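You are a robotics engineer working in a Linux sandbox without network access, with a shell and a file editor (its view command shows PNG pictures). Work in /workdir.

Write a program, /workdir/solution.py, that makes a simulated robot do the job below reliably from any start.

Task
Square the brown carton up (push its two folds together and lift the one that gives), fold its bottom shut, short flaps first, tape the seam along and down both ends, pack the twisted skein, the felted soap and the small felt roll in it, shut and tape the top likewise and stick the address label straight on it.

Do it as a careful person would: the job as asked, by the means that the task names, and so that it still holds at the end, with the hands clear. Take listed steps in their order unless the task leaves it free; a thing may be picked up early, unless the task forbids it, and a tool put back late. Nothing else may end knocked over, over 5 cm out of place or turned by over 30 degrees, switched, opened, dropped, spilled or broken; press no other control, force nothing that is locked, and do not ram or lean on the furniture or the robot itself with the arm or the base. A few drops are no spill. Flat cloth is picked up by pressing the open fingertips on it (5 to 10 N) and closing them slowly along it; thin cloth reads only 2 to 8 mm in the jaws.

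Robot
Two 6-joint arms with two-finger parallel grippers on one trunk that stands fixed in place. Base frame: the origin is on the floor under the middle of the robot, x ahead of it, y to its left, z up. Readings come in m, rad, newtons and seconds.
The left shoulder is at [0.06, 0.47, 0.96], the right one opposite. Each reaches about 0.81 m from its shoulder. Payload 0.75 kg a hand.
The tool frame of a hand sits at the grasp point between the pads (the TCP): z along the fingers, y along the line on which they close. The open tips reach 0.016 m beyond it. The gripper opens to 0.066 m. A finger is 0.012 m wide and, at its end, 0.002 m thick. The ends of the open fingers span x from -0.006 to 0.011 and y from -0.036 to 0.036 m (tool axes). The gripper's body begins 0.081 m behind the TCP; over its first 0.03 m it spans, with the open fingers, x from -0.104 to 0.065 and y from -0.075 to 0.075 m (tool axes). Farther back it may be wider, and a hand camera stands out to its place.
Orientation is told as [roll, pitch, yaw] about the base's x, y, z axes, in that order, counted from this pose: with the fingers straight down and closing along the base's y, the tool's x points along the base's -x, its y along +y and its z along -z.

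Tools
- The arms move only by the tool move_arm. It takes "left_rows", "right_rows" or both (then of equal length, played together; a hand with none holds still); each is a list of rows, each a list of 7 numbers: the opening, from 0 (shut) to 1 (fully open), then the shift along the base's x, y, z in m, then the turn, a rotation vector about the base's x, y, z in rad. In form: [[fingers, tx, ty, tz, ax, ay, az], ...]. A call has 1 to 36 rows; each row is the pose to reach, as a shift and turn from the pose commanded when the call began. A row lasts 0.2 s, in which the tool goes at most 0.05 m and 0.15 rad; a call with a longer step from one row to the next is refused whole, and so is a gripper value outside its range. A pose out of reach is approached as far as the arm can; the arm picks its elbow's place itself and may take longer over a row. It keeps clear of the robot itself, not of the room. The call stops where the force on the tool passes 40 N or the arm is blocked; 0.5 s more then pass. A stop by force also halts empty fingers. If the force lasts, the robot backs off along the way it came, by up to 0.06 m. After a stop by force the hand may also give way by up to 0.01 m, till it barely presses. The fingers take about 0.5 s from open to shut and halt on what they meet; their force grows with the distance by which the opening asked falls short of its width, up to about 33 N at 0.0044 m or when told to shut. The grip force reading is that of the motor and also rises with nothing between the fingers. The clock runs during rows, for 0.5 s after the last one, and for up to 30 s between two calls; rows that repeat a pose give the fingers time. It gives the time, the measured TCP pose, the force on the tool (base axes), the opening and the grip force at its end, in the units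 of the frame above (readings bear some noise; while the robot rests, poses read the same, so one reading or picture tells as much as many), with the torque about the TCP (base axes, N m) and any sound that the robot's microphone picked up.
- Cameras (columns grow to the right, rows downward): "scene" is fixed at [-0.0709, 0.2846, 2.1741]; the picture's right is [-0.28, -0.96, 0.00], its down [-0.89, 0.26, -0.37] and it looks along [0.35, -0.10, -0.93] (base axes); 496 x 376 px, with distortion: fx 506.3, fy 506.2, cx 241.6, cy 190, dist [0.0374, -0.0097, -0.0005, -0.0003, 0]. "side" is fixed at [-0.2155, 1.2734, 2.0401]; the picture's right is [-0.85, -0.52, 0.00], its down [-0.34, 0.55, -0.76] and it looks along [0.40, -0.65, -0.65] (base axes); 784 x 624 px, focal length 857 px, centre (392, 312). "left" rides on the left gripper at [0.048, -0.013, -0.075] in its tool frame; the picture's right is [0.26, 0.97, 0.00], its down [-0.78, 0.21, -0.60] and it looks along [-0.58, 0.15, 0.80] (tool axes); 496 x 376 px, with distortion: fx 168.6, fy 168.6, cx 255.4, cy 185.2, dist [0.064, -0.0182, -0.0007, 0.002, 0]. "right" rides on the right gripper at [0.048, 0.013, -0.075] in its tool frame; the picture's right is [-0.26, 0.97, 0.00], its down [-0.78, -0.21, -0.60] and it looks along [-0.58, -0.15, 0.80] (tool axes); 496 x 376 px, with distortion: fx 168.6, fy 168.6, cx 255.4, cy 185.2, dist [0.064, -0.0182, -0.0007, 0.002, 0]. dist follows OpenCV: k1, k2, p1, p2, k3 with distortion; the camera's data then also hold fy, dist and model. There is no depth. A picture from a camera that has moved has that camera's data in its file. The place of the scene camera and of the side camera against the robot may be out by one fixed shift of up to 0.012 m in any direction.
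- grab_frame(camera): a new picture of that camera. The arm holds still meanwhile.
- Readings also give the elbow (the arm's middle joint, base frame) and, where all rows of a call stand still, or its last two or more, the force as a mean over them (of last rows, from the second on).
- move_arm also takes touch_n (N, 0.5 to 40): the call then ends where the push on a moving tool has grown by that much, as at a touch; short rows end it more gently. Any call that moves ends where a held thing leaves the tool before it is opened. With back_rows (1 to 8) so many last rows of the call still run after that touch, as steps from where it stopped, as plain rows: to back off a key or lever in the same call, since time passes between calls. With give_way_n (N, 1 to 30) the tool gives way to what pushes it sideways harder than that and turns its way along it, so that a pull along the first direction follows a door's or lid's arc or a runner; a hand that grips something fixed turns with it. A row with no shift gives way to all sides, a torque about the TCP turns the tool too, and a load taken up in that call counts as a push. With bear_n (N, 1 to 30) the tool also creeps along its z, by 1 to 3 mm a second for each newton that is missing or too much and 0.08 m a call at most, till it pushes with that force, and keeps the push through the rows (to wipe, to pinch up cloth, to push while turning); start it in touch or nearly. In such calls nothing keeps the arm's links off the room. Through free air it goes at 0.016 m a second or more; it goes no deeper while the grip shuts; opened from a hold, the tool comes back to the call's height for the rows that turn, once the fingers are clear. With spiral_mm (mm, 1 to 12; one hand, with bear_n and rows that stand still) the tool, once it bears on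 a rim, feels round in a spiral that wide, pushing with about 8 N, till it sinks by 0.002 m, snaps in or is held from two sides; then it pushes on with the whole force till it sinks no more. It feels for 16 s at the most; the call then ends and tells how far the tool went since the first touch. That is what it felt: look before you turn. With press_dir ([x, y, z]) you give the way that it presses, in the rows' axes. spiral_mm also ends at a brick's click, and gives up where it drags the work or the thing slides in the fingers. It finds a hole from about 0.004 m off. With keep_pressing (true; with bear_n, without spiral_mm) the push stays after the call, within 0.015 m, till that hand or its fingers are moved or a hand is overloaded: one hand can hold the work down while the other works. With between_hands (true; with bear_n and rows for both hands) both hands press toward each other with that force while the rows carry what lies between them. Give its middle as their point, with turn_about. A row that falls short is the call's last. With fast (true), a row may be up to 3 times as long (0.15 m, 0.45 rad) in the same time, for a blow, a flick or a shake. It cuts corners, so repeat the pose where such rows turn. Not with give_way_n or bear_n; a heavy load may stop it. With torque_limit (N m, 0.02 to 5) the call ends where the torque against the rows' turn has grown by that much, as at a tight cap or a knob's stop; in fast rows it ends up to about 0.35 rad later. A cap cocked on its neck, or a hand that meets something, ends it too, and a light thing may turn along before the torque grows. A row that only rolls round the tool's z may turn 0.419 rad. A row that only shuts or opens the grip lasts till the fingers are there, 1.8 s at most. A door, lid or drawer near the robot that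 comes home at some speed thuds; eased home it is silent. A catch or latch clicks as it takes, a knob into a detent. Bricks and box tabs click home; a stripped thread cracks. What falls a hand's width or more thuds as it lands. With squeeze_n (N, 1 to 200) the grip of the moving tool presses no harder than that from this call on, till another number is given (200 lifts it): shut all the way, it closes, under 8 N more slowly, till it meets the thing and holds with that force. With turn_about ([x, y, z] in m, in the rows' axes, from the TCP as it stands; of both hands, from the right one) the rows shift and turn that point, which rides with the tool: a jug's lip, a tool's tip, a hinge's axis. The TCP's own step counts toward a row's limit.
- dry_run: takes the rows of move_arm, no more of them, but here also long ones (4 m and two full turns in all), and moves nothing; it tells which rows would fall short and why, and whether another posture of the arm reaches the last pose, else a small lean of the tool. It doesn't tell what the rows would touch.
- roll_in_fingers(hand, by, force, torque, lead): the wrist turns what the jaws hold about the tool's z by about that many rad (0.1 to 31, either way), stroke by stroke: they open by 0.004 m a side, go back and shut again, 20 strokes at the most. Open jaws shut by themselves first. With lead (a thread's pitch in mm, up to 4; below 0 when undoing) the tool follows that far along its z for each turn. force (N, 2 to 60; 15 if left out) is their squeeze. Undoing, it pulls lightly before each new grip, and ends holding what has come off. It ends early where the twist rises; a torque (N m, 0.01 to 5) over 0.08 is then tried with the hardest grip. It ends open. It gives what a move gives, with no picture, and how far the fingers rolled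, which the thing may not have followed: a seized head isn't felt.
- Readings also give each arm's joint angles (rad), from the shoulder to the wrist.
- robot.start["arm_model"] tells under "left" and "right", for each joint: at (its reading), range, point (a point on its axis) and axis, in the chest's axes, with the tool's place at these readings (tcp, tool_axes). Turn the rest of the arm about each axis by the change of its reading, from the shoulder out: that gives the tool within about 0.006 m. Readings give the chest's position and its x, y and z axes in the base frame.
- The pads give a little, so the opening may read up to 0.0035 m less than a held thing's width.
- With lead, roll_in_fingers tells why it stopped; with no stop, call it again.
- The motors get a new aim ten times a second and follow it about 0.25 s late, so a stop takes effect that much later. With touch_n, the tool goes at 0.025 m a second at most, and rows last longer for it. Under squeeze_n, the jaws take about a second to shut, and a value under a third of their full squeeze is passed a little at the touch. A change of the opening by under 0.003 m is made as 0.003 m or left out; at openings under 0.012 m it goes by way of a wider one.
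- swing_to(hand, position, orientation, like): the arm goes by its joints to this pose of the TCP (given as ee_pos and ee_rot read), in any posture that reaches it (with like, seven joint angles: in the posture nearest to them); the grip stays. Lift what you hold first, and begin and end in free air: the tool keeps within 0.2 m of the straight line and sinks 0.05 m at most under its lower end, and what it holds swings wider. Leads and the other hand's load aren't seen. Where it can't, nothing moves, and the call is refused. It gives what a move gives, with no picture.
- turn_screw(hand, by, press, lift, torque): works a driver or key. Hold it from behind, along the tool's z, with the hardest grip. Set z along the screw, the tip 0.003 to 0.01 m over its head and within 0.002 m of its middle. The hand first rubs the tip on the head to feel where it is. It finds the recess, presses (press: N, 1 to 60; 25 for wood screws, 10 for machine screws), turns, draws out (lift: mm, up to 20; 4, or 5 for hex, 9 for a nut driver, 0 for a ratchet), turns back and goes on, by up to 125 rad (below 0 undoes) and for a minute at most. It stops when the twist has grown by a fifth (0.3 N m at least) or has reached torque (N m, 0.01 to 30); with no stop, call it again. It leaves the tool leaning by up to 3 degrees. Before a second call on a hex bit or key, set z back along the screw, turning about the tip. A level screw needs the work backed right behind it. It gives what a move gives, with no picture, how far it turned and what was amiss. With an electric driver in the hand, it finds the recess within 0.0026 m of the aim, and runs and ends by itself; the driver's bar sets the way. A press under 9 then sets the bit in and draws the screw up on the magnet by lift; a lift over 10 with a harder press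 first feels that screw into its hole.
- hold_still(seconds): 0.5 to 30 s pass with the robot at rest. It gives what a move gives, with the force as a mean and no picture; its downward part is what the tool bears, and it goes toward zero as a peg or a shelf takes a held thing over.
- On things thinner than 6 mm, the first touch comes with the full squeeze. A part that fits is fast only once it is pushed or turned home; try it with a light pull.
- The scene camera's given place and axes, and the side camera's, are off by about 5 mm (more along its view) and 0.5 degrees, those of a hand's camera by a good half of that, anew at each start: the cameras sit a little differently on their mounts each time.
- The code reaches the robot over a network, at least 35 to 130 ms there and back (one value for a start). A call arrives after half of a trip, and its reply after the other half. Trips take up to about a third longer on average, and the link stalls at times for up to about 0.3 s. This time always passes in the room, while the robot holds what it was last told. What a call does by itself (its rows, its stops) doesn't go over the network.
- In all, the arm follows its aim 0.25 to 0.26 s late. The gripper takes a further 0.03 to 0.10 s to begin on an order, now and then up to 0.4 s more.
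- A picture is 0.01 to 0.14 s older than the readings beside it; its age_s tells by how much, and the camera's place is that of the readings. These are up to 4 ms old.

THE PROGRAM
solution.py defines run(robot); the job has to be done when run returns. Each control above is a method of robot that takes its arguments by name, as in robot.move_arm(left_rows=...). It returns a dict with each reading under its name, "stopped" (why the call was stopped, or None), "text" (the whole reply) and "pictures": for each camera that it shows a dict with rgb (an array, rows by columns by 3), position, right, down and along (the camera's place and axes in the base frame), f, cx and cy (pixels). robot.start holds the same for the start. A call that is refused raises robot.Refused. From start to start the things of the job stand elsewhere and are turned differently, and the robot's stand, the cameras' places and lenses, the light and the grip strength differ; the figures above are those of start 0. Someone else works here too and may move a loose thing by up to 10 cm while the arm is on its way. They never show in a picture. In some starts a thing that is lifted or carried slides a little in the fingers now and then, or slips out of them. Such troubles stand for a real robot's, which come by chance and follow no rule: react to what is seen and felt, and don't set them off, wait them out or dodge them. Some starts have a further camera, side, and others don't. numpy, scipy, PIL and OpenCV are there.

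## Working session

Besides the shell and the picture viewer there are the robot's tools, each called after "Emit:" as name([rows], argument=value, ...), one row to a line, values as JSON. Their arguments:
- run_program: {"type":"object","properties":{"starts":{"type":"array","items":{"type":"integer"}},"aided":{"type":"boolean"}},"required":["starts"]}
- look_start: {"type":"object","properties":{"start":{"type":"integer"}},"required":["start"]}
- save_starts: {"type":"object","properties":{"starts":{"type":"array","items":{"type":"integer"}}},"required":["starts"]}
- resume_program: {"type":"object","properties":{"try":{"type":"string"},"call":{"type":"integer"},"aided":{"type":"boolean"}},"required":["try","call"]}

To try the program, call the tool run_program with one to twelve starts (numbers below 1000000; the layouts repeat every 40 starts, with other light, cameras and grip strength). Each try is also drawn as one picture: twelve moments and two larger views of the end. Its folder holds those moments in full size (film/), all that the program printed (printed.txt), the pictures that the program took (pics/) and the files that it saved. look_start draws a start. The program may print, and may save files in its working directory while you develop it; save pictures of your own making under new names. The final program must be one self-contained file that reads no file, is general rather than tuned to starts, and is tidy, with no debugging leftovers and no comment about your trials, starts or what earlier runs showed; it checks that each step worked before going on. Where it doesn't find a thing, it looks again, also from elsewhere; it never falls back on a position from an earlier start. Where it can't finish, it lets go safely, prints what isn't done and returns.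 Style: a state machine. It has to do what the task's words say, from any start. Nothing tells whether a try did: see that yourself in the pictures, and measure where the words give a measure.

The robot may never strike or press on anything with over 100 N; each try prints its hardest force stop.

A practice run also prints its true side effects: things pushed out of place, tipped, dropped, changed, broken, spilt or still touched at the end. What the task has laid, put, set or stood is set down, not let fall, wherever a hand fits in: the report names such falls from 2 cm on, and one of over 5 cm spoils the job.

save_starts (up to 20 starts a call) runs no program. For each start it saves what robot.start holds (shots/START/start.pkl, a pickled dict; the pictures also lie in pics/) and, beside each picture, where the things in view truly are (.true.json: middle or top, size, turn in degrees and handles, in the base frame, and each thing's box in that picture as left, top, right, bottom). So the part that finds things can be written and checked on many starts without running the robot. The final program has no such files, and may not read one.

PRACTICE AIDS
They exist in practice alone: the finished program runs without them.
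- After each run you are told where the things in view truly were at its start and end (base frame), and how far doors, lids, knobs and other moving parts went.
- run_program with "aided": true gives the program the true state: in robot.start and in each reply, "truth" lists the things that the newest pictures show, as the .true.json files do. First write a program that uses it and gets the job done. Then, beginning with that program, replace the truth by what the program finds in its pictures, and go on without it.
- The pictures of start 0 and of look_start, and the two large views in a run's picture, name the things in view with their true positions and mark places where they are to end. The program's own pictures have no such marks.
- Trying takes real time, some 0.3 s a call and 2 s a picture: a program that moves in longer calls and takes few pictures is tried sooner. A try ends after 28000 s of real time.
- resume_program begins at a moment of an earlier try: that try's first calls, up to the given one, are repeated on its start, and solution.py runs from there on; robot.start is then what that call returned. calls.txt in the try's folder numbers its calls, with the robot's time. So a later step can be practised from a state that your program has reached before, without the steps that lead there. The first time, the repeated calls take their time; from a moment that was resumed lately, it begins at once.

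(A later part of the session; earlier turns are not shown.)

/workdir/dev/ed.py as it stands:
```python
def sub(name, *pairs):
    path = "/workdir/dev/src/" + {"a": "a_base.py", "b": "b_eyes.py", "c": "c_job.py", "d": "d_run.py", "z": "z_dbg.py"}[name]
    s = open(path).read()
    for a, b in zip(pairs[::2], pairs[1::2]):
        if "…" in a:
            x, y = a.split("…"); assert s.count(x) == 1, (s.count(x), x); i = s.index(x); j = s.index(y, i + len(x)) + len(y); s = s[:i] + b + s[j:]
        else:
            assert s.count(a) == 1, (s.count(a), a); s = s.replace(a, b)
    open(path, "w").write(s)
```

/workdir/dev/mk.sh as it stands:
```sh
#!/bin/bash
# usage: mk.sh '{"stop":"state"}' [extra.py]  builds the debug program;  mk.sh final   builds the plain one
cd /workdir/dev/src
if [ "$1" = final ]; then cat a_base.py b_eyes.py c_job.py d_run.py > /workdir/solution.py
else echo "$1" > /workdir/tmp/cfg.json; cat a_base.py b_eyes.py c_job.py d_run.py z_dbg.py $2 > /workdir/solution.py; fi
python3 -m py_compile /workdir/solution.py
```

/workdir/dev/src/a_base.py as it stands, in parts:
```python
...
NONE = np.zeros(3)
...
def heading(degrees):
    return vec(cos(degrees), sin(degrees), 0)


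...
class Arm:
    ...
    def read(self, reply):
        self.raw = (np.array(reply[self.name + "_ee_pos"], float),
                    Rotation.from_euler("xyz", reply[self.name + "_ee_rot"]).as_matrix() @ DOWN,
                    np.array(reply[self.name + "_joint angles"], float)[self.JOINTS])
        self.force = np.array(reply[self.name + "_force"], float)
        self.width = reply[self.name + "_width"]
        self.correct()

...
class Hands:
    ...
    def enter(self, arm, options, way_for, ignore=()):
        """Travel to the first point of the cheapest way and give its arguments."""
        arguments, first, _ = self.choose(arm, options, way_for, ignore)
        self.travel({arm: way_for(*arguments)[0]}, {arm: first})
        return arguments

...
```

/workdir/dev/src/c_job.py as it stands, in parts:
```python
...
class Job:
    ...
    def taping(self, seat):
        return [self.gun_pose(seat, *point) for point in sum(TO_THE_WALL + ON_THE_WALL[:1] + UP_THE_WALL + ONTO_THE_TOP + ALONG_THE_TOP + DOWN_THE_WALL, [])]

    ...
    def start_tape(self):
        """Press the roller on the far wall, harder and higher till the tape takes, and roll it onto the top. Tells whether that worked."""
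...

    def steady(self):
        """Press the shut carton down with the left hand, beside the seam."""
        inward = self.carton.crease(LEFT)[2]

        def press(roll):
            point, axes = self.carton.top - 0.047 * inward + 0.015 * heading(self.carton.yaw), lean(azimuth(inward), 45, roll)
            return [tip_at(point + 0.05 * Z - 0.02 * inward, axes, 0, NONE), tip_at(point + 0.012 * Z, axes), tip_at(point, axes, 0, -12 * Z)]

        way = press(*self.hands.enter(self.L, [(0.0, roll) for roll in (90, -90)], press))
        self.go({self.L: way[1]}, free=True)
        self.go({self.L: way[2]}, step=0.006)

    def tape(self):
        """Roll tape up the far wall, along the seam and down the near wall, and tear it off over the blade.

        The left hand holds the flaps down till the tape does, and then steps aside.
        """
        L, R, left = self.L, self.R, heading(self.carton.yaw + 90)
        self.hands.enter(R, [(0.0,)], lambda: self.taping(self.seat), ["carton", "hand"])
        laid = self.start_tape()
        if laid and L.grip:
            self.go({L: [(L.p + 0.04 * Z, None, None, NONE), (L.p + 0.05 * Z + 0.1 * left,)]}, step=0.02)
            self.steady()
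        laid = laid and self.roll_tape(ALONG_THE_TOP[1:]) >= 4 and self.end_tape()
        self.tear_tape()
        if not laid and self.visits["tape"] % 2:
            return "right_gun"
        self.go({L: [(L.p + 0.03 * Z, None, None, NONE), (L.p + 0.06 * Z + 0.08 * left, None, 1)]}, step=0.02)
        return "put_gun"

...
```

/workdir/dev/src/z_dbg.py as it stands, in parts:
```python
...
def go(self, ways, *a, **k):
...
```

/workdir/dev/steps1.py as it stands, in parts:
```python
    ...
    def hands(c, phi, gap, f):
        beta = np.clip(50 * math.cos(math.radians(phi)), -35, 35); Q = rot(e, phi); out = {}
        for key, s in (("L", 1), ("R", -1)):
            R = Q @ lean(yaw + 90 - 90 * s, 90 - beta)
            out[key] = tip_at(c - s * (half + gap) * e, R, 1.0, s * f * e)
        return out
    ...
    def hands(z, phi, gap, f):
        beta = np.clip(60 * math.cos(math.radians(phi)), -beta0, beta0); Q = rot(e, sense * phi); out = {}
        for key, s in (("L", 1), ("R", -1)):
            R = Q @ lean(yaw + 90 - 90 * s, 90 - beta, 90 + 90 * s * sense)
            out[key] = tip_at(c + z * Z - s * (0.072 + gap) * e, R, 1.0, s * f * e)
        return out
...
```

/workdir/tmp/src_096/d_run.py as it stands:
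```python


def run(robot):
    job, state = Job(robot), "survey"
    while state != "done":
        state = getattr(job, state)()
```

```bash
cd /workdir && sed -n 898,1130p dev/src/c_job.py; cat dev/src/d_run.py
```

```text
    # ------------------------------------------------------------ turning the carton over

    def heave(self, after, along, heights, options):
        """Take the carton between both hands and move it into another pose. Options: dislike, spin and slant of a hand."""
        carton = self.carton

        def way(arm, spin, slant):
            inward = heading(carton.yaw - 90 * arm.side)
            axes = rot(heading(carton.yaw + 90), -spin) @ lean(azimuth(inward), 90 - slant)
            p = tip_at(carton.middle + along * heading(carton.yaw) - 0.0735 * inward + 0.009 * Z, axes)[0]
            poses = self.swing(p, axes, after, heights, -1)
            pushes = [10 * heading(yaw - 90 * arm.side) for yaw in np.linspace(carton.yaw, after.yaw, len(poses))]
            end, last, out = poses[-1][0] + (after.lift - 0.003 - heights[-1]) * Z, poses[-1][1], -unit(pushes[-1])
            return ([(p - 0.05 * inward + 0.05 * Z, axes, 0.7, NONE), (p - 0.025 * inward, axes), (p - 0.003 * inward, axes), (p, axes, 0.7, pushes[0])]
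                    + [(*pose, None, push) for pose, push in zip(poses, pushes)]
                    + [(end, last), (end, last, None, NONE), (end + 0.03 * out, last), (end + 0.05 * out + 0.07 * Z, last)])

        ways = {}
        for arm in (self.L, self.R):
            ways[arm] = way(arm, *self.hands.enter(arm, options, lambda *chosen: way(arm, *chosen), ["carton", "hand"]))
        self.confirm()
        self.go({arm: poses[1] for arm, poses in ways.items()}, free=True)
        self.expect(after)
        for part, step in ((slice(2, 4), 0.01), (slice(4, -4), 0.02), (slice(-4, -1), 0.008), (slice(-1, None), 0.03)):
            self.go({arm: poses[part] for arm, poses in ways.items()}, step=step)
        return self.inspect()

    def shove(self):
        """Bring a carton whose flaps give no hold any more back to where it is taped."""
        after = self.carton.at(self.taping_berth())
        return self.heave(after, -0.01, [after.lift + 0.012] * 4, [(0.02 * slant, 0, slant) for slant in (10, 20, 30, 40, 55)])

    def tip_over(self):
        """Turn the carton onto its far end."""
        options = [(0.03 * abs(slant - 7) + 0.002 * abs(spin - 15), spin, slant) for spin in (-45, -15, 15, 45) for slant in (7, 12, 17)]
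        return self.heave(Carton("on end", *self.berth(0, 0.05)), -0.05, (0.138, 0.162, 0.176, 0.179, 0.171, 0.153, 0.125), options)

    def set_upright(self):
        """Take the left flap and stand the carton on its taped bottom."""
        goals = {yaw: Carton("upright", *self.berth(yaw, self.packing_y)) for yaw in (-20, -10, 0, 10)}

        def onward(p, R, yaw):
            return self.swing(p, R, goals[yaw], (0.109, 0.135, 0.145, 0.142, 0.13, 0.112, 0.088, 0.052))

        options = [(0.01 * abs(tilt - 40) + 0.01 * abs(yaw + 20), 0.015, -tilt, roll, yaw)
                   for tilt in (20, 30, 40) for roll in (0, 180) for yaw in goals]
        way, yaw = self.pinch(self.L, LEFT, options, onward)
        self.set_down(self.L, way, goals[yaw])
        self.let_go(self.L)
        return self.inspect()

    # ------------------------------------------------------------ packing

    def both_sides(self, way_for):
        """Lead each hand along its way for the long flap on its side, both at once, so that their pushes cancel."""
        ways, options = {}, [(0.01 * abs(tilt - 15), tilt, roll) for tilt in (5, 15, 25, 35, 45) for roll in (0, 180)]
        for arm, flap in ((self.L, LEFT), (self.R, RIGHT)):
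            ways[arm] = way_for(flap, *self.hands.enter(arm, options, lambda *chosen: way_for(flap, *chosen), ["carton", "hand"]))
        self.confirm()
        self.go({arm: way[1] for arm, way in ways.items()}, free=True)
        self.go({arm: way[2:-1] for arm, way in ways.items()}, step=0.01)
        self.go({arm: way[-1] for arm, way in ways.items()})

    def spread(self):
        """Bend both long flaps outward, so that a hand fits between them, or else a short flap."""
        carton, limit = self.carton, -80 if self.to_pack else -20

        def bend(flap, tilt, roll):
            inward = carton.crease(flap)[2]
            axes = rot(np.cross(inward, Z), 20) @ lean(carton.yaw, tilt, roll)
            finger = 0.033 * axes[:, 1] * np.sign(axes[:, 1] @ inward)
            radius = 0.056 if carton.flaps[flap] > min(carton.flaps[[LEFT, RIGHT]]) + 8 else 0.046
            arc = [tip_at(carton.on_flap(flap, angle, radius, -0.002) - finger, axes, 1, 6 * (sin(angle) * Z - cos(angle) * inward))
                   for angle in np.linspace(carton.flaps[flap], limit, 7)]
            return ([(arc[0][0] + 0.02 * inward + z * Z, axes, 1, NONE) for z in (0.07, 0)] + arc
                    + [(arc[1][0] + 0.008 * inward + z * Z, axes, 1, NONE) for z in (0.005, 0.07)])

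        self.both_sides(bend)
        carton.flaps[[LEFT, RIGHT]] = limit / 2
        return self.inspect()

    def look_inside(self):
        """Note which things lie in the carton."""
        carton = self.carton
        self.hands.travel({self.L: tip_at(carton.middle + 0.15 * Z - 0.01 * heading(carton.yaw), lean(carton.yaw - 10, 14, 180), 1)})
        view = self.eyes.look(self.L)
        floor = level(carton.middle, TABLE + 0.035) + np.array([rot(Z, carton.yaw) @ vec(x, y, 0) for x in np.linspace(-0.1, 0.1, 41)
                                                                for y in np.linspace(-0.065, 0.065, 27)])
        self.packed |= {name for name in ITEMS if name in self.homes and (view.shows(PARTS[name][0][0], floor) > 0).sum() > 15}

    def grasp(self, name):
        """Shut the left hand on a thing to pack; tells whether it holds it."""
        L, (length, width, _) = self.L, SIZES[name]

        def take(turned, tilt):
            place, grip = self.places[name], min(1.0, (width + 0.022) / JAWS)
            return [tip_at(level(place, TABLE + z), lean(place[2] + turned, tilt), grip, NONE) for z in (0.11, 0.05, 0.007)]

        way = self.reach_for(L, name, [(0.03 * abs(tilt - 4), turned, tilt) for turned in (0, 180) for tilt in (-8, 4, 14)], take)
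        self.hands.settle(L, within=0.002)
        self.go({L: way[2]}, step=0.01)
        self.hands.jaws([L], 0)
        if not width - 0.014 < L.width < width + 0.005:
            self.hands.jaws([L], 1)
            self.go({L: way[0]})
            return False
        self.taken(L, name, self.places[name], way)
        L.load = np.array([(k * (length / 2 - 0.015), 0, 0.004, 0.028) for k in (-1, 0, 1)])
        return True

    def pick(self):
        """Take up the next thing that is not in the carton."""
        self.look_inside()
        if not self.to_pack:
            return self.inspect()
        if not self.grasp(self.to_pack[0]):
            return "pick"
        self.go({self.L: (self.L.aim[0] + 0.173 * Z,)}, step=0.015)
        return "stow"

    def stow(self):
        """Lay the thing into the carton: two go side by side, the third in the groove between them."""
        L, carton, name = self.L, self.carton, self.L.holds
        along, aside, high = ITEMS[name]
        bed, seam = level(carton.middle) + rot(Z, carton.yaw) @ vec(along, aside, 0), heading(carton.yaw)
        shaft = [tip_at(bed + k * (0.007 + along) * -seam + z * Z, rot(seam, 410 * aside * slant) @ lean(carton.yaw, tilt))
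                 for k, z, slant, tilt in ((1, 0.215, 0, 22), (1, 0.14, 0, 14), (1, 0.09, 1, 10), (0, high + 0.01, 1, 2), (0, high, 1, 2))]
        self.hands.travel({L: shaft[0]})
        self.confirm()
        self.go({L: shaft[1:3]}, step=0.02, free=True)
        self.go({L: shaft[3:]}, step=0.012)
        self.hands.lower(L, high - 0.015)
        self.hands.jaws([L], min(1.0, (SIZES[name][1] + 0.009) / JAWS))
        self.go({L: [(L.aim[0] + 0.035 * Z,)] + shaft[2::-1]}, step=0.015)
        return "pick"

    def gather(self):
        """Bend both long flaps in, so that they spring back upright."""
        carton = self.carton

        def bend(flap, tilt, roll):
            inward = carton.crease(flap)[2]
            axes = rot(np.cross(inward, Z), 24) @ lean(carton.yaw, tilt, roll)
            arc = [tip_at(carton.on_flap(flap, angle, 0.048, 0.004) + min(0.0, 0.03 * sin(angle)) * inward, axes, 0, 4 * inward)
                   for angle in np.linspace(carton.flaps[flap], -8 - 0.55 * carton.flaps[flap], 7)]
            return ([(arc[0][0] - 0.015 * inward + z * Z, axes, 0, NONE) for z in (0.07, 0)] + arc
                    + [(arc[-1][0] - 0.05 * inward, axes, 0, NONE), (arc[-1][0] - 0.06 * inward + 0.07 * Z, axes)])

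        self.both_sides(bend)
        carton.flaps[[LEFT, RIGHT]] = AJAR
        return self.inspect()

    # ------------------------------------------------------------ labelling

    def laying(self, toward, axes):
        """The way that sets the hanging end of the label on the carton and lowers the rest after it."""
        end = self.carton.top + 0.052 * heading(toward) - 0.024 * heading(self.carton.yaw + 90)
        return [tip_at(end - 0.092 * cos(angle) * heading(toward) + (0.095 * sin(angle) + up) * Z, rot(Z, toward) @ axes)
                for angle, up in ((45, 0.035), (45, 0), (30, 0), (15, 0), (4, 0))]

    def label_on_top(self):
        """The place of the label on the carton, if it lies there."""
        views = [self.eyes.look(arm) for arm in (self.L, self.R) if not arm.holds] + [self.eyes.look()]
        place, score = spot("label", views, self.carton.top, 0.06, self.carton.top[2] - PARTS["label"][0][1])
        return place if score > 0.5 and not self.R.holds else None

    def take_label(self):
        """Pinch the label's free edge and peel it off the dispenser."""
        R = self.R
        if R.holds:
            return "stick_label"

        def peel(skew, roll, turned):
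            place, axes = self.places["label"], lean(0, 55, roll) @ rot(Y, skew)
            bite = self.label_bite + np.interp(skew, [-60, 0, 30, 60], [0.012, 0, 0, 0.005])
            edge, back = level(place, TABLE + 0.079) - bite * heading(place[2]), -rot(Z, place[2]) @ unit(level(axes[:, 2], 0) + 0.3 * X)
            way = [tip_at(edge + far * back + up * Z, rot(Z, place[2]) @ axes, 0.7) for far, up in ((0.06, 0.05), (0.04, 0), (0, 0), (0.01, 0.09))]
            return way + self.laying(self.carton.yaw + turned, axes)

        options = [(0.0003 * skew ** 2, skew, roll, turned) for skew in range(-60, 61, 15) for roll in (90, -90) for turned in (0, 180)]
        way = self.reach_for(R, "label", options, peel)
        self.hands.settle(R)
        off, share = label_offset(self.eyes.look(R), self.places["label"])
        self.go({R: (way[2][0] + off * (share > 0.45),)}, step=0.008)
        self.hands.settle(R, within=0.002)
        self.hands.jaws([R], 0)
        R.holds, R.load, self.label_grip = "label", np.array([(0, 0, 0.075, 0.05)]), rot(Z, -self.places["label"][2]) @ R.R
        caught = R.width > 0.0025
        if not caught:
            self.go({R: way[3][:2]}, step=0.008)
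            if R.width > 0.00015 or not self.lies_before(R, "label"):
                return "stick_label"
        self.label_bite += 0.005 if caught else -0.004
        self.let_go(R)
        return "take_label"

    def reach_top(self, points):
        """Travel with the left hand to above the carton; gives the way of its fingertips down onto each point and up again."""
        def dabs(tilt, roll):
            return [tip_at(point + z * Z, lean(self.carton.yaw - 90, tilt, roll), 0.6, push * Z)
                    for point in points for z, push in ((0.025, 0), (0, -6), (0.025, 0))]

        return dabs(*self.hands.enter(self.L, [(0.02 * tilt, tilt, roll) for tilt in (15, 25, 35, 45) for roll in (0, 180)], dabs))

    def stick_label(self):
        """Lay the label along the seam, and hold it down while the right fingers slide off it."""
        L, R, carton = self.L, self.R, self.carton
        toward, = self.hands.enter(R, [(0.0, carton.yaw + turned) for turned in (0, 180)], lambda toward: self.laying(toward, self.label_grip))
        ahead, left = heading(toward), heading(carton.yaw + 90)
        self.hands.settle(R)
        self.confirm()
        self.go({R: self.laying(toward, self.label_grip)[1:]}, step=0.006)
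        way = self.reach_top([carton.top + 0.022 * ahead - 0.014 * left])
        self.go({L: way[1]}, step=0.005)
        self.hands.jaws([R], 0.15)
        self.go({R: (R.aim[0] - 0.04 * ahead,)}, step=0.004)
        self.go({R: (R.aim[0] - 0.02 * ahead - 0.08 * left + 0.05 * Z,), L: way[2]})
        return self.inspect()

    def press_label(self):
        """Press the label on all over, and see that it lies straight."""
        L, place = self.L, self.label_on_top()
        if place is not None:
            points = [level(place, self.carton.top[2]) + rot(Z, place[2]) @ vec(x, y, 0)
                      for x, y in ((-0.025, 0.02), (-0.025, -0.02), (0.025, -0.02), (0.025, 0.02))]
            self.go({L: self.reach_top(points)}, step=0.008)
        self.watch(L, self.R)
        place = self.label_on_top()
        if place is None:
            return "take_label"
        self.labelled = abs(wrap(place[2] - self.carton.yaw, 180)) < 8
        return "done" if self.labelled else "give_up"


def run(robot):
    job, state = Job(robot), "survey"
    while state != "done":
        state = job.step(state)
```

```bash
cd /workdir && python3 - <<'EOF'
exec(open('/workdir/dev/ed.py').read())
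sub("c", '''        L, R, left = self.L, self.R, heading(self.carton.yaw + 90)
        self.hands.enter(R, [(0.0,)], lambda: self.taping(self.seat), ["carton", "hand"])
        laid = self.start_tape()
        if laid and L.grip:
            self.go({L: [(L.p + 0.04 * Z, None, None, NONE), (L.p + 0.05 * Z + 0.1 * left,)]}, step=0.02)
            self.steady()''', '''        self.hands.enter(self.R, [(0.0,)], lambda: self.taping(self.seat), ["carton", "hand"])
        laid = self.start_tape()
        if laid and self.L.grip:
            self.step_aside()
            self.steady()''',
'''        self.go({L: [(L.p + 0.03 * Z, None, None, NONE), (L.p + 0.06 * Z + 0.08 * left, None, 1)]}, step=0.02)
        return "put_gun"''', '''        self.step_aside()
        return "put_gun"''',
'''    def steady(self):
''', '''    def step_aside(self):
        """Take the left hand off the carton, with its fingers as they are: opened there, they could dig into the card."""
        L, left = self.L, heading(self.carton.yaw + 90)
        self.go({L: [(L.p + 0.04 * Z, None, None, NONE), (L.p + 0.055 * Z + 0.1 * left,)]}, step=0.02)

    def steady(self):
''')
EOF
dev/mk.sh '{"max":8,"lines":2}'
```

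```text
(no output)
```

Emit:
run_program(starts=[145,147,148,149,150,151,152,153,154,155], aided=true)

```text
start 145: the program ran to its end; ended at 889 s after 523 calls; force stops 0; side effects: none; picture: runs/157_start145/film.png
truly, at the start (base frame, m): brown carton middle [0.493, 0.162, 0.742], turned -87.0 degrees; twisted skein middle [0.418, 0.396, 0.758], turned 108.0 degrees; brown carton inside top [0.448, 0.16, 0.813], turned -87.0 degrees; felted soap middle [0.56, 0.343, 0.756], turned -75.0 degrees; small felt roll middle [0.558, 0.475, 0.759], turned 123.0 degrees; address label middle [0.494, -0.376, 0.815], turned -97.0 degrees; brown carton left bottom flap middle [0.409, 0.193, 0.748], turned to 0.0 degrees (shut 90.0, open 0.0); brown carton front bottom flap middle [0.406, 0.158, 0.742], turned to 0.0 degrees (shut 90.0, open 0.0); brown carton left wall middle [0.491, 0.197, 0.748], turned to 2.0 degrees (shut 90.0, open 0.0); brown carton back bottom flap middle [0.413, 0.018, 0.751], turned to 0.0 degrees (shut 90.0, open 0.0); brown carton left top flap middle [0.573, 0.201, 0.748], turned to 0.0 degrees (shut 90.0, open 0.0); brown carton back wall middle [0.499, 0.022, 0.751], turned to 178.0 degrees (shut 90.0, open 0.0); brown carton front top flap middle [0.579, 0.166, 0.742], turned to 0.0 degrees (shut 90.0, open 0.0); leaflet middle [0.726, 0.363, 0.887], turned -90.0 degrees; brown carton back top flap middle [0.586, 0.026, 0.751], turned to 0.0 degrees (shut 90.0, open 0.0); teal tape gun middle [0.568, -0.182, 0.769], turned 17.0 degrees
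truly, at the end (base frame, m): brown carton middle [0.384, -0.062, 0.792], turned 149.0 degrees; twisted skein middle [0.373, -0.026, 0.766], turned 148.0 degrees; brown carton inside top [0.42, -0.001, 0.748], turned 149.0 degrees; felted soap middle [0.415, 0.041, 0.762], turned -32.0 degrees; small felt roll middle [0.388, 0.01, 0.788], turned 150.0 degrees; address label middle [0.409, -0.02, 0.846], turned -121.0 degrees; brown carton front top flap middle [0.402, -0.032, 0.843], turned to 90.3 degrees (shut 90.0, open 0.0); brown carton right top flap middle [0.357, 0.039, 0.839], turned to 90.0 degrees (shut 90.0, open 0.0); brown carton back top flap middle [0.433, 0.034, 0.843], turned to 90.3 degrees (shut 90.0, open 0.0); brown carton left top flap middle [0.478, -0.037, 0.838], turned to 91.8 degrees (shut 90.0, open 0.0); brown carton right wall middle [0.326, 0.055, 0.792], turned to 87.2 degrees (shut 90.0, open 0.0); brown carton back wall middle [0.451, 0.064, 0.792], turned to 92.8 degrees (shut 90.0, open 0.0); brown carton left wall middle [0.51, -0.053, 0.792], turned to 87.2 degrees (shut 90.0, open 0.0); brown carton front bottom flap middle [0.402, -0.032, 0.742], turned to 90.0 degrees (shut 90.0, open 0.0); brown carton back bottom flap middle [0.433, 0.034, 0.742], turned to 90.0 degrees (shut 90.0, open 0.0); brown carton left bottom flap middle [0.478, -0.037, 0.745], turned to 89.7 degrees (shut 90.0, open 0.0)
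truly, parts that move: brown carton left bottom flap turns from 90 (shut) to 0 (open) degrees: 0 at the start, -2.2 to 102.8 on the way, 89.7 at the end; brown carton front bottom flap turns from 90 (shut) to 0 (open) degrees: 0 at the start, -4.6 to 90.6 on the way, 90 at the end; brown carton left wall turns from 90 (shut) to 0 (open) degrees: 2 at the start, 2 to 135 on the way, 87.2 at the end; brown carton back bottom flap turns from 90 (shut) to 0 (open) degrees: 0 at the start, 0 to 90.4 on the way, 90 at the end; brown carton left top flap turns from 90 (shut) to 0 (open) degrees: 0 at the start, -2 to 172 on the way, 91.8 at the end; brown carton back wall turns from 90 (shut) to 0 (open) degrees: 178 at the start, 45 to 178 on the way, 92.8 at the end; brown carton front top flap turns from 90 (shut) to 0 (open) degrees: 0 at the start, -36 to 90.4 on the way, 90.3 at the end; brown carton back top flap turns from 90 (shut) to 0 (open) degrees: 0 at the start, -34.6 to 90.4 on the way, 90.3 at the end
  tape [0.51 0.54 0.5  0.43 0.43 0.44 0.23 0.52 0.52 0.77 0.77]
survey@0 make_room@31 slide@31 inspect_lying@37 make_room@41 square@41 inspect_lying@60 stand_up@64 short@78 crease_far@97 near@110 right@133 left@139 take_gun@146 right_gun@154 tape@158 put_gun@195 check_tape@200 tip_over@208 set_upright@222 spread@236 pick@248 stow@258 pick@270 stow@283 pick@296 stow@306 pick@318 gather@324 short@336 crease_far@361 near@375 right@398 left@404 take_gun@411 right_gun@419 tape@423 put_gun@462 check_tape@467 take_label@478 stick_label@490 press_label@510 -> done

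start 147: the program ran to its end; ended at 881 s after 528 calls; force stops 0; side effects: none; picture: runs/157_start147/film.png
truly, at the start (base frame, m): brown carton middle [0.43, 0.114, 0.742], turned -87.0 degrees; twisted skein middle [0.332, 0.393, 0.758], turned -89.0 degrees; brown carton inside top [0.386, 0.111, 0.813], turned -87.0 degrees; felted soap middle [0.467, 0.287, 0.756], turned 104.0 degrees; small felt roll middle [0.447, 0.414, 0.759], turned 168.0 degrees; address label middle [0.547, -0.437, 0.815], turned -70.0 degrees; brown carton back bottom flap middle [0.351, -0.03, 0.751], turned to 0.0 degrees (shut 90.0, open 0.0); brown carton back wall middle [0.437, -0.026, 0.751], turned to 178.0 degrees (shut 90.0, open 0.0); leaflet middle [0.669, 0.326, 0.887], turned -95.0 degrees; brown carton front bottom flap middle [0.344, 0.109, 0.742], turned to 0.0 degrees (shut 90.0, open 0.0); brown carton back top flap middle [0.523, -0.022, 0.751], turned to 0.0 degrees (shut 90.0, open 0.0); brown carton left bottom flap middle [0.346, 0.145, 0.748], turned to 0.0 degrees (shut 90.0, open 0.0); brown carton left wall middle [0.429, 0.149, 0.748], turned to 2.0 degrees (shut 90.0, open 0.0); brown carton left top flap middle [0.511, 0.153, 0.748], turned to 0.0 degrees (shut 90.0, open 0.0); teal tape gun middle [0.502, -0.232, 0.769], turned -6.0 degrees; brown carton front top flap middle [0.517, 0.118, 0.742], turned to 0.0 degrees (shut 90.0, open 0.0)
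truly, at the end (base frame, m): brown carton middle [0.368, -0.051, 0.792], turned 154.0 degrees; twisted skein middle [0.353, -0.017, 0.766], turned -29.0 degrees; brown carton inside top [0.399, 0.013, 0.748], turned 154.0 degrees; felted soap middle [0.387, 0.05, 0.762], turned 155.0 degrees; small felt roll middle [0.366, 0.018, 0.79], turned 155.0 degrees; address label middle [0.39, -0.014, 0.846], turned 64.0 degrees; brown carton front top flap middle [0.383, -0.019, 0.843], turned to 90.3 degrees (shut 90.0, open 0.0); brown carton right top flap middle [0.333, 0.046, 0.839], turned to 90.0 degrees (shut 90.0, open 0.0); brown carton back top flap middle [0.41, 0.048, 0.843], turned to 90.3 degrees (shut 90.0, open 0.0); brown carton left top flap middle [0.46, -0.017, 0.839], turned to 90.0 degrees (shut 90.0, open 0.0); brown carton back wall middle [0.426, 0.08, 0.792], turned to 92.0 degrees (shut 90.0, open 0.0); brown carton right wall middle [0.3, 0.061, 0.792], turned to 88.0 degrees (shut 90.0, open 0.0); brown carton left wall middle [0.493, -0.032, 0.792], turned to 88.0 degrees (shut 90.0, open 0.0); teal tape gun middle [0.497, -0.24, 0.769], turned -4.0 degrees; brown carton front bottom flap middle [0.383, -0.019, 0.742], turned to 90.0 degrees (shut 90.0, open 0.0); brown carton back bottom flap middle [0.41, 0.048, 0.742], turned to 90.0 degrees (shut 90.0, open 0.0)
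truly, parts that move: brown carton back bottom flap turns from 90 (shut) to 0 (open) degrees: 0 at the start, 0 to 90.4 on the way, 90 at the end; brown carton back wall turns from 90 (shut) to 0 (open) degrees: 178 at the start, 45 to 178 on the way, 92 at the end; brown carton front bottom flap turns from 90 (shut) to 0 (open) degrees: 0 at the start, -4.6 to 90.5 on the way, 90 at the end; brown carton back top flap turns from 90 (shut) to 0 (open) degrees: 0 at the start, -35.1 to 90.3 on the way, 90.3 at the end; brown carton left bottom flap turns from 90 (shut) to 0 (open) degrees: 0 at the start, -1.8 to 104.2 on the way, 89.7 at the end; brown carton left wall turns from 90 (shut) to 0 (open) degrees: 2 at the start, 2 to 135 on the way, 88 at the end; brown carton left top flap turns from 90 (shut) to 0 (open) degrees: 0 at the start, -3 to 159.7 on the way, 90 at the end; brown carton front top flap turns from 90 (shut) to 0 (open) degrees: 0 at the start, -36.9 to 90.4 on the way, 90.3 at the end
  REACH stick_label:2239 right short 0.008 to [ 0.454 -0.054  0.86 ] q [0.52 1.17 0.58 0.95 1.71 2.66]
survey@0 make_room@31 slide@31 inspect_lying@37 make_room@41 square@41 inspect_lying@60 stand_up@64 short@78 crease_far@97 near@110 right@133 left@139 take_gun@146 right_gun@154 tape@157 put_gun@194 check_tape@199 tip_over@207 set_upright@221 spread@235 pick@247 stow@265 pick@277 stow@288 pick@301 stow@312 pick@323 gather@329 short@341 crease_far@366 near@378 right@401 left@407 take_gun@414 right_gun@422 tape@426 put_gun@465 check_tape@470 take_label@481 stick_label@493 press_label@515 -> done

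start 148: the program ran to its end; ended at 890 s after 518 calls; force stops 0; side effects: none; picture: runs/157_start148/film.png
truly, at the start (base frame, m): twisted skein middle [0.351, 0.282, 0.758], turned -62.0 degrees; brown carton inside top [0.382, 0.068, 0.813], turned -96.0 degrees; felted soap middle [0.456, 0.373, 0.756], turned 89.0 degrees; small felt roll middle [0.561, 0.293, 0.759], turned -107.0 degrees; address label middle [0.505, -0.526, 0.815], turned -79.0 degrees; brown carton back bottom flap middle [0.326, -0.067, 0.751], turned to 0.0 degrees (shut 90.0, open 0.0); brown carton back wall middle [0.412, -0.075, 0.751], turned to 178.0 degrees (shut 90.0, open 0.0); brown carton right wall middle [0.409, -0.11, 0.744], turned to 2.0 degrees (shut 90.0, open 0.0); brown carton back top flap middle [0.498, -0.084, 0.751], turned to 0.0 degrees (shut 90.0, open 0.0); brown carton front bottom flap middle [0.34, 0.072, 0.742], turned to 0.0 degrees (shut 90.0, open 0.0); brown carton left bottom flap middle [0.347, 0.107, 0.748], turned to 0.0 degrees (shut 90.0, open 0.0); brown carton right top flap middle [0.491, -0.118, 0.744], turned to -0.0 degrees (shut 90.0, open 0.0); brown carton left wall middle [0.429, 0.099, 0.748], turned to 2.0 degrees (shut 90.0, open 0.0); brown carton front top flap middle [0.512, 0.056, 0.742], turned to 0.0 degrees (shut 90.0, open 0.0); brown carton left top flap middle [0.511, 0.091, 0.748], turned to 0.0 degrees (shut 90.0, open 0.0); leaflet middle [0.684, 0.197, 0.887], turned -91.0 degrees
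truly, at the end (base frame, m): brown carton middle [0.365, -0.053, 0.792], turned 151.0 degrees; twisted skein middle [0.354, -0.016, 0.766], turned -26.0 degrees; brown carton inside top [0.4, 0.01, 0.748], turned 151.0 degrees; felted soap middle [0.394, 0.051, 0.762], turned 149.0 degrees; small felt roll middle [0.361, 0.021, 0.786], turned 154.0 degrees; address label middle [0.391, -0.016, 0.845], turned 61.0 degrees; brown carton right top flap middle [0.336, 0.047, 0.839], turned to 90.0 degrees (shut 90.0, open 0.0); brown carton front top flap middle [0.382, -0.022, 0.843], turned to 90.3 degrees (shut 90.0, open 0.0); brown carton back top flap middle [0.412, 0.044, 0.843], turned to 90.3 degrees (shut 90.0, open 0.0); brown carton left top flap middle [0.459, -0.025, 0.839], turned to 90.0 degrees (shut 90.0, open 0.0); brown carton right wall middle [0.304, 0.063, 0.792], turned to 87.2 degrees (shut 90.0, open 0.0); brown carton back wall middle [0.429, 0.076, 0.792], turned to 92.8 degrees (shut 90.0, open 0.0); brown carton left wall middle [0.491, -0.04, 0.792], turned to 87.2 degrees (shut 90.0, open 0.0); brown carton front bottom flap middle [0.382, -0.022, 0.742], turned to 90.0 degrees (shut 90.0, open 0.0); brown carton back bottom flap middle [0.412, 0.044, 0.742], turned to 90.0 degrees (shut 90.0, open 0.0); brown carton left bottom flap middle [0.459, -0.025, 0.745], turned to 89.7 degrees (shut 90.0, open 0.0)
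truly, parts that move: brown carton back bottom flap turns from 90 (shut) to 0 (open) degrees: 0 at the start, 0 to 90.4 on the way, 90 at the end; brown carton back wall turns from 90 (shut) to 0 (open) degrees: 178 at the start, 45 to 178 on the way, 92.8 at the end; brown carton right wall turns from 90 (shut) to 0 (open) degrees: 2 at the start, 2 to 135 on the way, 87.2 at the end; brown carton back top flap turns from 90 (shut) to 0 (open) degrees: 0 at the start, -36.7 to 90.3 on the way, 90.3 at the end; brown carton front bottom flap turns from 90 (shut) to 0 (open) degrees: 0 at the start, -4.6 to 90.4 on the way, 90 at the end; brown carton left bottom flap turns from 90 (shut) to 0 (open) degrees: 0 at the start, -2.1 to 107.7 on the way, 89.7 at the end; brown carton right top flap turns from 90 (shut) to 0 (open) degrees: -0 at the start, -0.2 to 104.3 on the way, 90 at the end; brown carton left wall turns from 90 (shut) to 0 (open) degrees: 2 at the start, 2 to 135 on the way, 87.2 at the end
  FIT 129 bot 0.352 0.005 -26 sh0 q0.65 -5,-0,-0@92/91 -7,1,-0@2/0 -5,-0,-0@104/104 -3,-1,1@91/90
  FIT 132 bot 0.352 0.005 -26 sh0 q0.65 -5,-0,-0@92/91 -7,2,-0@2/0 -5,1,-0@104/104 -3,-0,1@91/90
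survey@0 make_room@31 square@31 inspect_lying@50 stand_up@54 short@68 crease_far@87 near@100 right@123 left@135 take_gun@142 right_gun@150 tape@155 put_gun@196 check_tape@201 tip_over@209 set_upright@223 spread@237 pick@249 stow@259 pick@271 stow@281 pick@294 stow@305 pick@317 gather@323 short@335 crease_far@360 near@373 right@396 left@402 take_gun@409 right_gun@417 tape@423 put_gun@462 check_tape@467 take_label@478 stick_label@488 press_label@505 -> done

start 149: the program ran to its end; ended at 1167 s after 678 calls; force stops 0; side effects: none; picture: runs/157_start149/film.png
truly, at the start (base frame, m): brown carton middle [0.415, 0.16, 0.742], turned -90.0 degrees; twisted skein middle [0.29, 0.398, 0.758], turned -61.0 degrees; brown carton inside top [0.37, 0.16, 0.813], turned -90.0 degrees; felted soap middle [0.423, 0.394, 0.756], turned -96.0 degrees; small felt roll middle [0.418, 0.529, 0.759], turned 55.0 degrees; address label middle [0.445, -0.36, 0.815], turned -90.0 degrees; brown carton back bottom flap middle [0.329, 0.02, 0.751], turned to 0.0 degrees (shut 90.0, open 0.0); brown carton back wall middle [0.415, 0.02, 0.751], turned to 178.0 degrees (shut 90.0, open 0.0); brown carton front bottom flap middle [0.329, 0.16, 0.742], turned to 0.0 degrees (shut 90.0, open 0.0); brown carton left bottom flap middle [0.333, 0.195, 0.748], turned to 0.0 degrees (shut 90.0, open 0.0); brown carton back top flap middle [0.501, 0.02, 0.751], turned to 0.0 degrees (shut 90.0, open 0.0); brown carton left wall middle [0.415, 0.195, 0.748], turned to 2.0 degrees (shut 90.0, open 0.0); leaflet middle [0.634, 0.37, 0.887], turned -90.0 degrees; teal tape gun middle [0.439, -0.193, 0.769], turned 6.0 degrees; brown carton front top flap middle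 [0.501, 0.16, 0.742], turned to 0.0 degrees (shut 90.0, open 0.0); brown carton left top flap middle [0.497, 0.195, 0.748], turned to 0.0 degrees (shut 90.0, open 0.0)
truly, at the end (base frame, m): brown carton middle [0.355, -0.052, 0.792], turned 151.0 degrees; twisted skein middle [0.342, -0.019, 0.766], turned 153.0 degrees; brown carton inside top [0.39, 0.011, 0.748], turned 151.0 degrees; felted soap middle [0.386, 0.049, 0.762], turned -33.0 degrees; small felt roll middle [0.351, 0.018, 0.782], turned 152.0 degrees; address label middle [0.373, -0.009, 0.845], turned -119.0 degrees; brown carton front top flap middle [0.372, -0.021, 0.843], turned to 90.2 degrees (shut 90.0, open 0.0); brown carton right top flap middle [0.326, 0.047, 0.839], turned to 89.9 degrees (shut 90.0, open 0.0); brown carton back top flap middle [0.403, 0.045, 0.843], turned to 90.3 degrees (shut 90.0, open 0.0); brown carton left top flap middle [0.45, -0.024, 0.839], turned to 90.0 degrees (shut 90.0, open 0.0); brown carton right wall middle [0.294, 0.063, 0.792], turned to 88.0 degrees (shut 90.0, open 0.0); brown carton back wall middle [0.421, 0.076, 0.792], turned to 92.0 degrees (shut 90.0, open 0.0); teal tape gun middle [0.441, -0.202, 0.769], turned 4.0 degrees; brown carton left wall middle [0.482, -0.04, 0.792], turned to 88.0 degrees (shut 90.0, open 0.0); brown carton front bottom flap middle [0.372, -0.021, 0.742], turned to 90.0 degrees (shut 90.0, open 0.0); brown carton back bottom flap middle [0.403, 0.045, 0.742], turned to 90.0 degrees (shut 90.0, open 0.0)
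truly, parts that move: brown carton back bottom flap turns from 90 (shut) to 0 (open) degrees: 0 at the start, 0 to 90.4 on the way, 90 at the end; brown carton back wall turns from 90 (shut) to 0 (open) degrees: 178 at the start, 45 to 178 on the way, 92 at the end; brown carton front bottom flap turns from 90 (shut) to 0 (open) degrees: 0 at the start, -4.7 to 90.5 on the way, 90 at the end; brown carton left bottom flap turns from 90 (shut) to 0 (open) degrees: 0 at the start, -2 to 103.5 on the way, 89.7 at the end; brown carton back top flap turns from 90 (shut) to 0 (open) degrees: 0 at the start, -35.8 to 90.4 on the way, 90.3 at the end; brown carton left wall turns from 90 (shut) to 0 (open) degrees: 2 at the start, 2 to 135 on the way, 88 at the end; brown carton front top flap turns from 90 (shut) to 0 (open) degrees: 0 at the start, -36.4 to 90.4 on the way, 90.2 at the end; brown carton left top flap turns from 90 (shut) to 0 (open) degrees: 0 at the start, -2.1 to 158.2 on the way, 90 at the end
  FIT 169 bot 0.355 0.007 -26 sh-2 q0.69 2,-0,-0@90/91 3,0,-0@90/90 3,2,-0@90/90 2,1,1@90/90
  FIT 251 on  0.351 0.050 1 sh-0 q0.80 -1,2,1@-2/-1 -1,-4,1@1/1 ? -0,-3,0@9/5
fold_left: the long flaps have not gone down as they should
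fold_left: the long flaps have not gone down as they should
fold_left: the long flaps have not gone down as they should
fold_left: the long flaps have not gone down as they should
fold_left: the long flaps have not gone down as they should
survey@0 make_room@31 slide@31 inspect_lying@37 make_room@41 square@41 inspect_lying@60 make_room@64 square@64 inspect_lying@83 stand_up@87 short@101 crease_far@120 near@133 right@156 left@162 take_gun@173 right_gun@181 tape@185 put_gun@224 check_tape@229 tip_over@237 set_upright@251 spread@265 pick@277 stow@291 pick@303 stow@316 pick@329 stow@347 pick@358 gather@364 short@376 crease_far@401 near@413 right@436 left@442 recover@449 inspect@455 right@459 left@465 recover@472 inspect@478 right@482 left@488 recover@495 inspect@501 right@505 left@511 recover@518 inspect@524 right@528 left@534 recover@541 inspect@547 right@551 left@557 take_gun@564 right_gun@572 tape@575 put_gun@615 check_tape@620 take_label@632 stick_label@645 press_label@665 -> done

start 150: the program ran to its end; ended at 929 s after 536 calls; force stops 0; side effects: none; picture: runs/157_start150/film.png
truly, at the start (base frame, m): brown carton middle [0.416, 0.094, 0.742], turned -80.0 degrees; twisted skein middle [0.403, 0.4, 0.758], turned 98.0 degrees; brown carton inside top [0.372, 0.086, 0.813], turned -80.0 degrees; felted soap middle [0.512, 0.278, 0.756], turned -65.0 degrees; small felt roll middle [0.521, 0.459, 0.759], turned 50.0 degrees; address label middle [0.472, -0.412, 0.815], turned -104.0 degrees; leaflet middle [0.681, 0.33, 0.887], turned -90.0 degrees; brown carton back bottom flap middle [0.355, -0.059, 0.751], turned to 0.0 degrees (shut 90.0, open 0.0); brown carton left top flap middle [0.49, 0.143, 0.748], turned to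 0.0 degrees (shut 90.0, open 0.0); brown carton left wall middle [0.409, 0.129, 0.748], turned to 2.0 degrees (shut 90.0, open 0.0); brown carton front bottom flap middle [0.331, 0.079, 0.742], turned to 0.0 degrees (shut 90.0, open 0.0); brown carton back wall middle [0.44, -0.044, 0.751], turned to 178.0 degrees (shut 90.0, open 0.0); brown carton left bottom flap middle [0.328, 0.114, 0.748], turned to 0.0 degrees (shut 90.0, open 0.0); brown carton front top flap middle [0.5, 0.109, 0.742], turned to 0.0 degrees (shut 90.0, open 0.0); brown carton back top flap middle [0.525, -0.028, 0.751], turned to 0.0 degrees (shut 90.0, open 0.0); teal tape gun middle [0.505, -0.218, 0.769], turned 17.0 degrees
truly, at the end (base frame, m): brown carton middle [0.351, -0.049, 0.792], turned 152.0 degrees; twisted skein middle [0.338, -0.013, 0.766], turned 151.0 degrees; brown carton inside top [0.384, 0.015, 0.748], turned 152.0 degrees; felted soap middle [0.378, 0.053, 0.762], turned -30.0 degrees; small felt roll middle [0.349, 0.024, 0.788], turned 152.0 degrees; address label middle [0.362, -0.001, 0.845], turned -119.0 degrees; brown carton front top flap middle [0.367, -0.017, 0.843], turned to 90.3 degrees (shut 90.0, open 0.0); brown carton right top flap middle [0.321, 0.05, 0.839], turned to 90.0 degrees (shut 90.0, open 0.0); brown carton back top flap middle [0.398, 0.048, 0.843], turned to 90.3 degrees (shut 90.0, open 0.0); brown carton left top flap middle [0.445, -0.019, 0.839], turned to 90.0 degrees (shut 90.0, open 0.0); brown carton right wall middle [0.289, 0.066, 0.792], turned to 88.5 degrees (shut 90.0, open 0.0); brown carton back wall middle [0.415, 0.08, 0.792], turned to 91.5 degrees (shut 90.0, open 0.0); brown carton left wall middle [0.477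, -0.035, 0.792], turned to 88.5 degrees (shut 90.0, open 0.0); brown carton front bottom flap middle [0.367, -0.017, 0.742], turned to 90.0 degrees (shut 90.0, open 0.0); brown carton back bottom flap middle [0.398, 0.048, 0.742], turned to 90.0 degrees (shut 90.0, open 0.0); teal tape gun middle [0.512, -0.236, 0.769], turned 9.0 degrees
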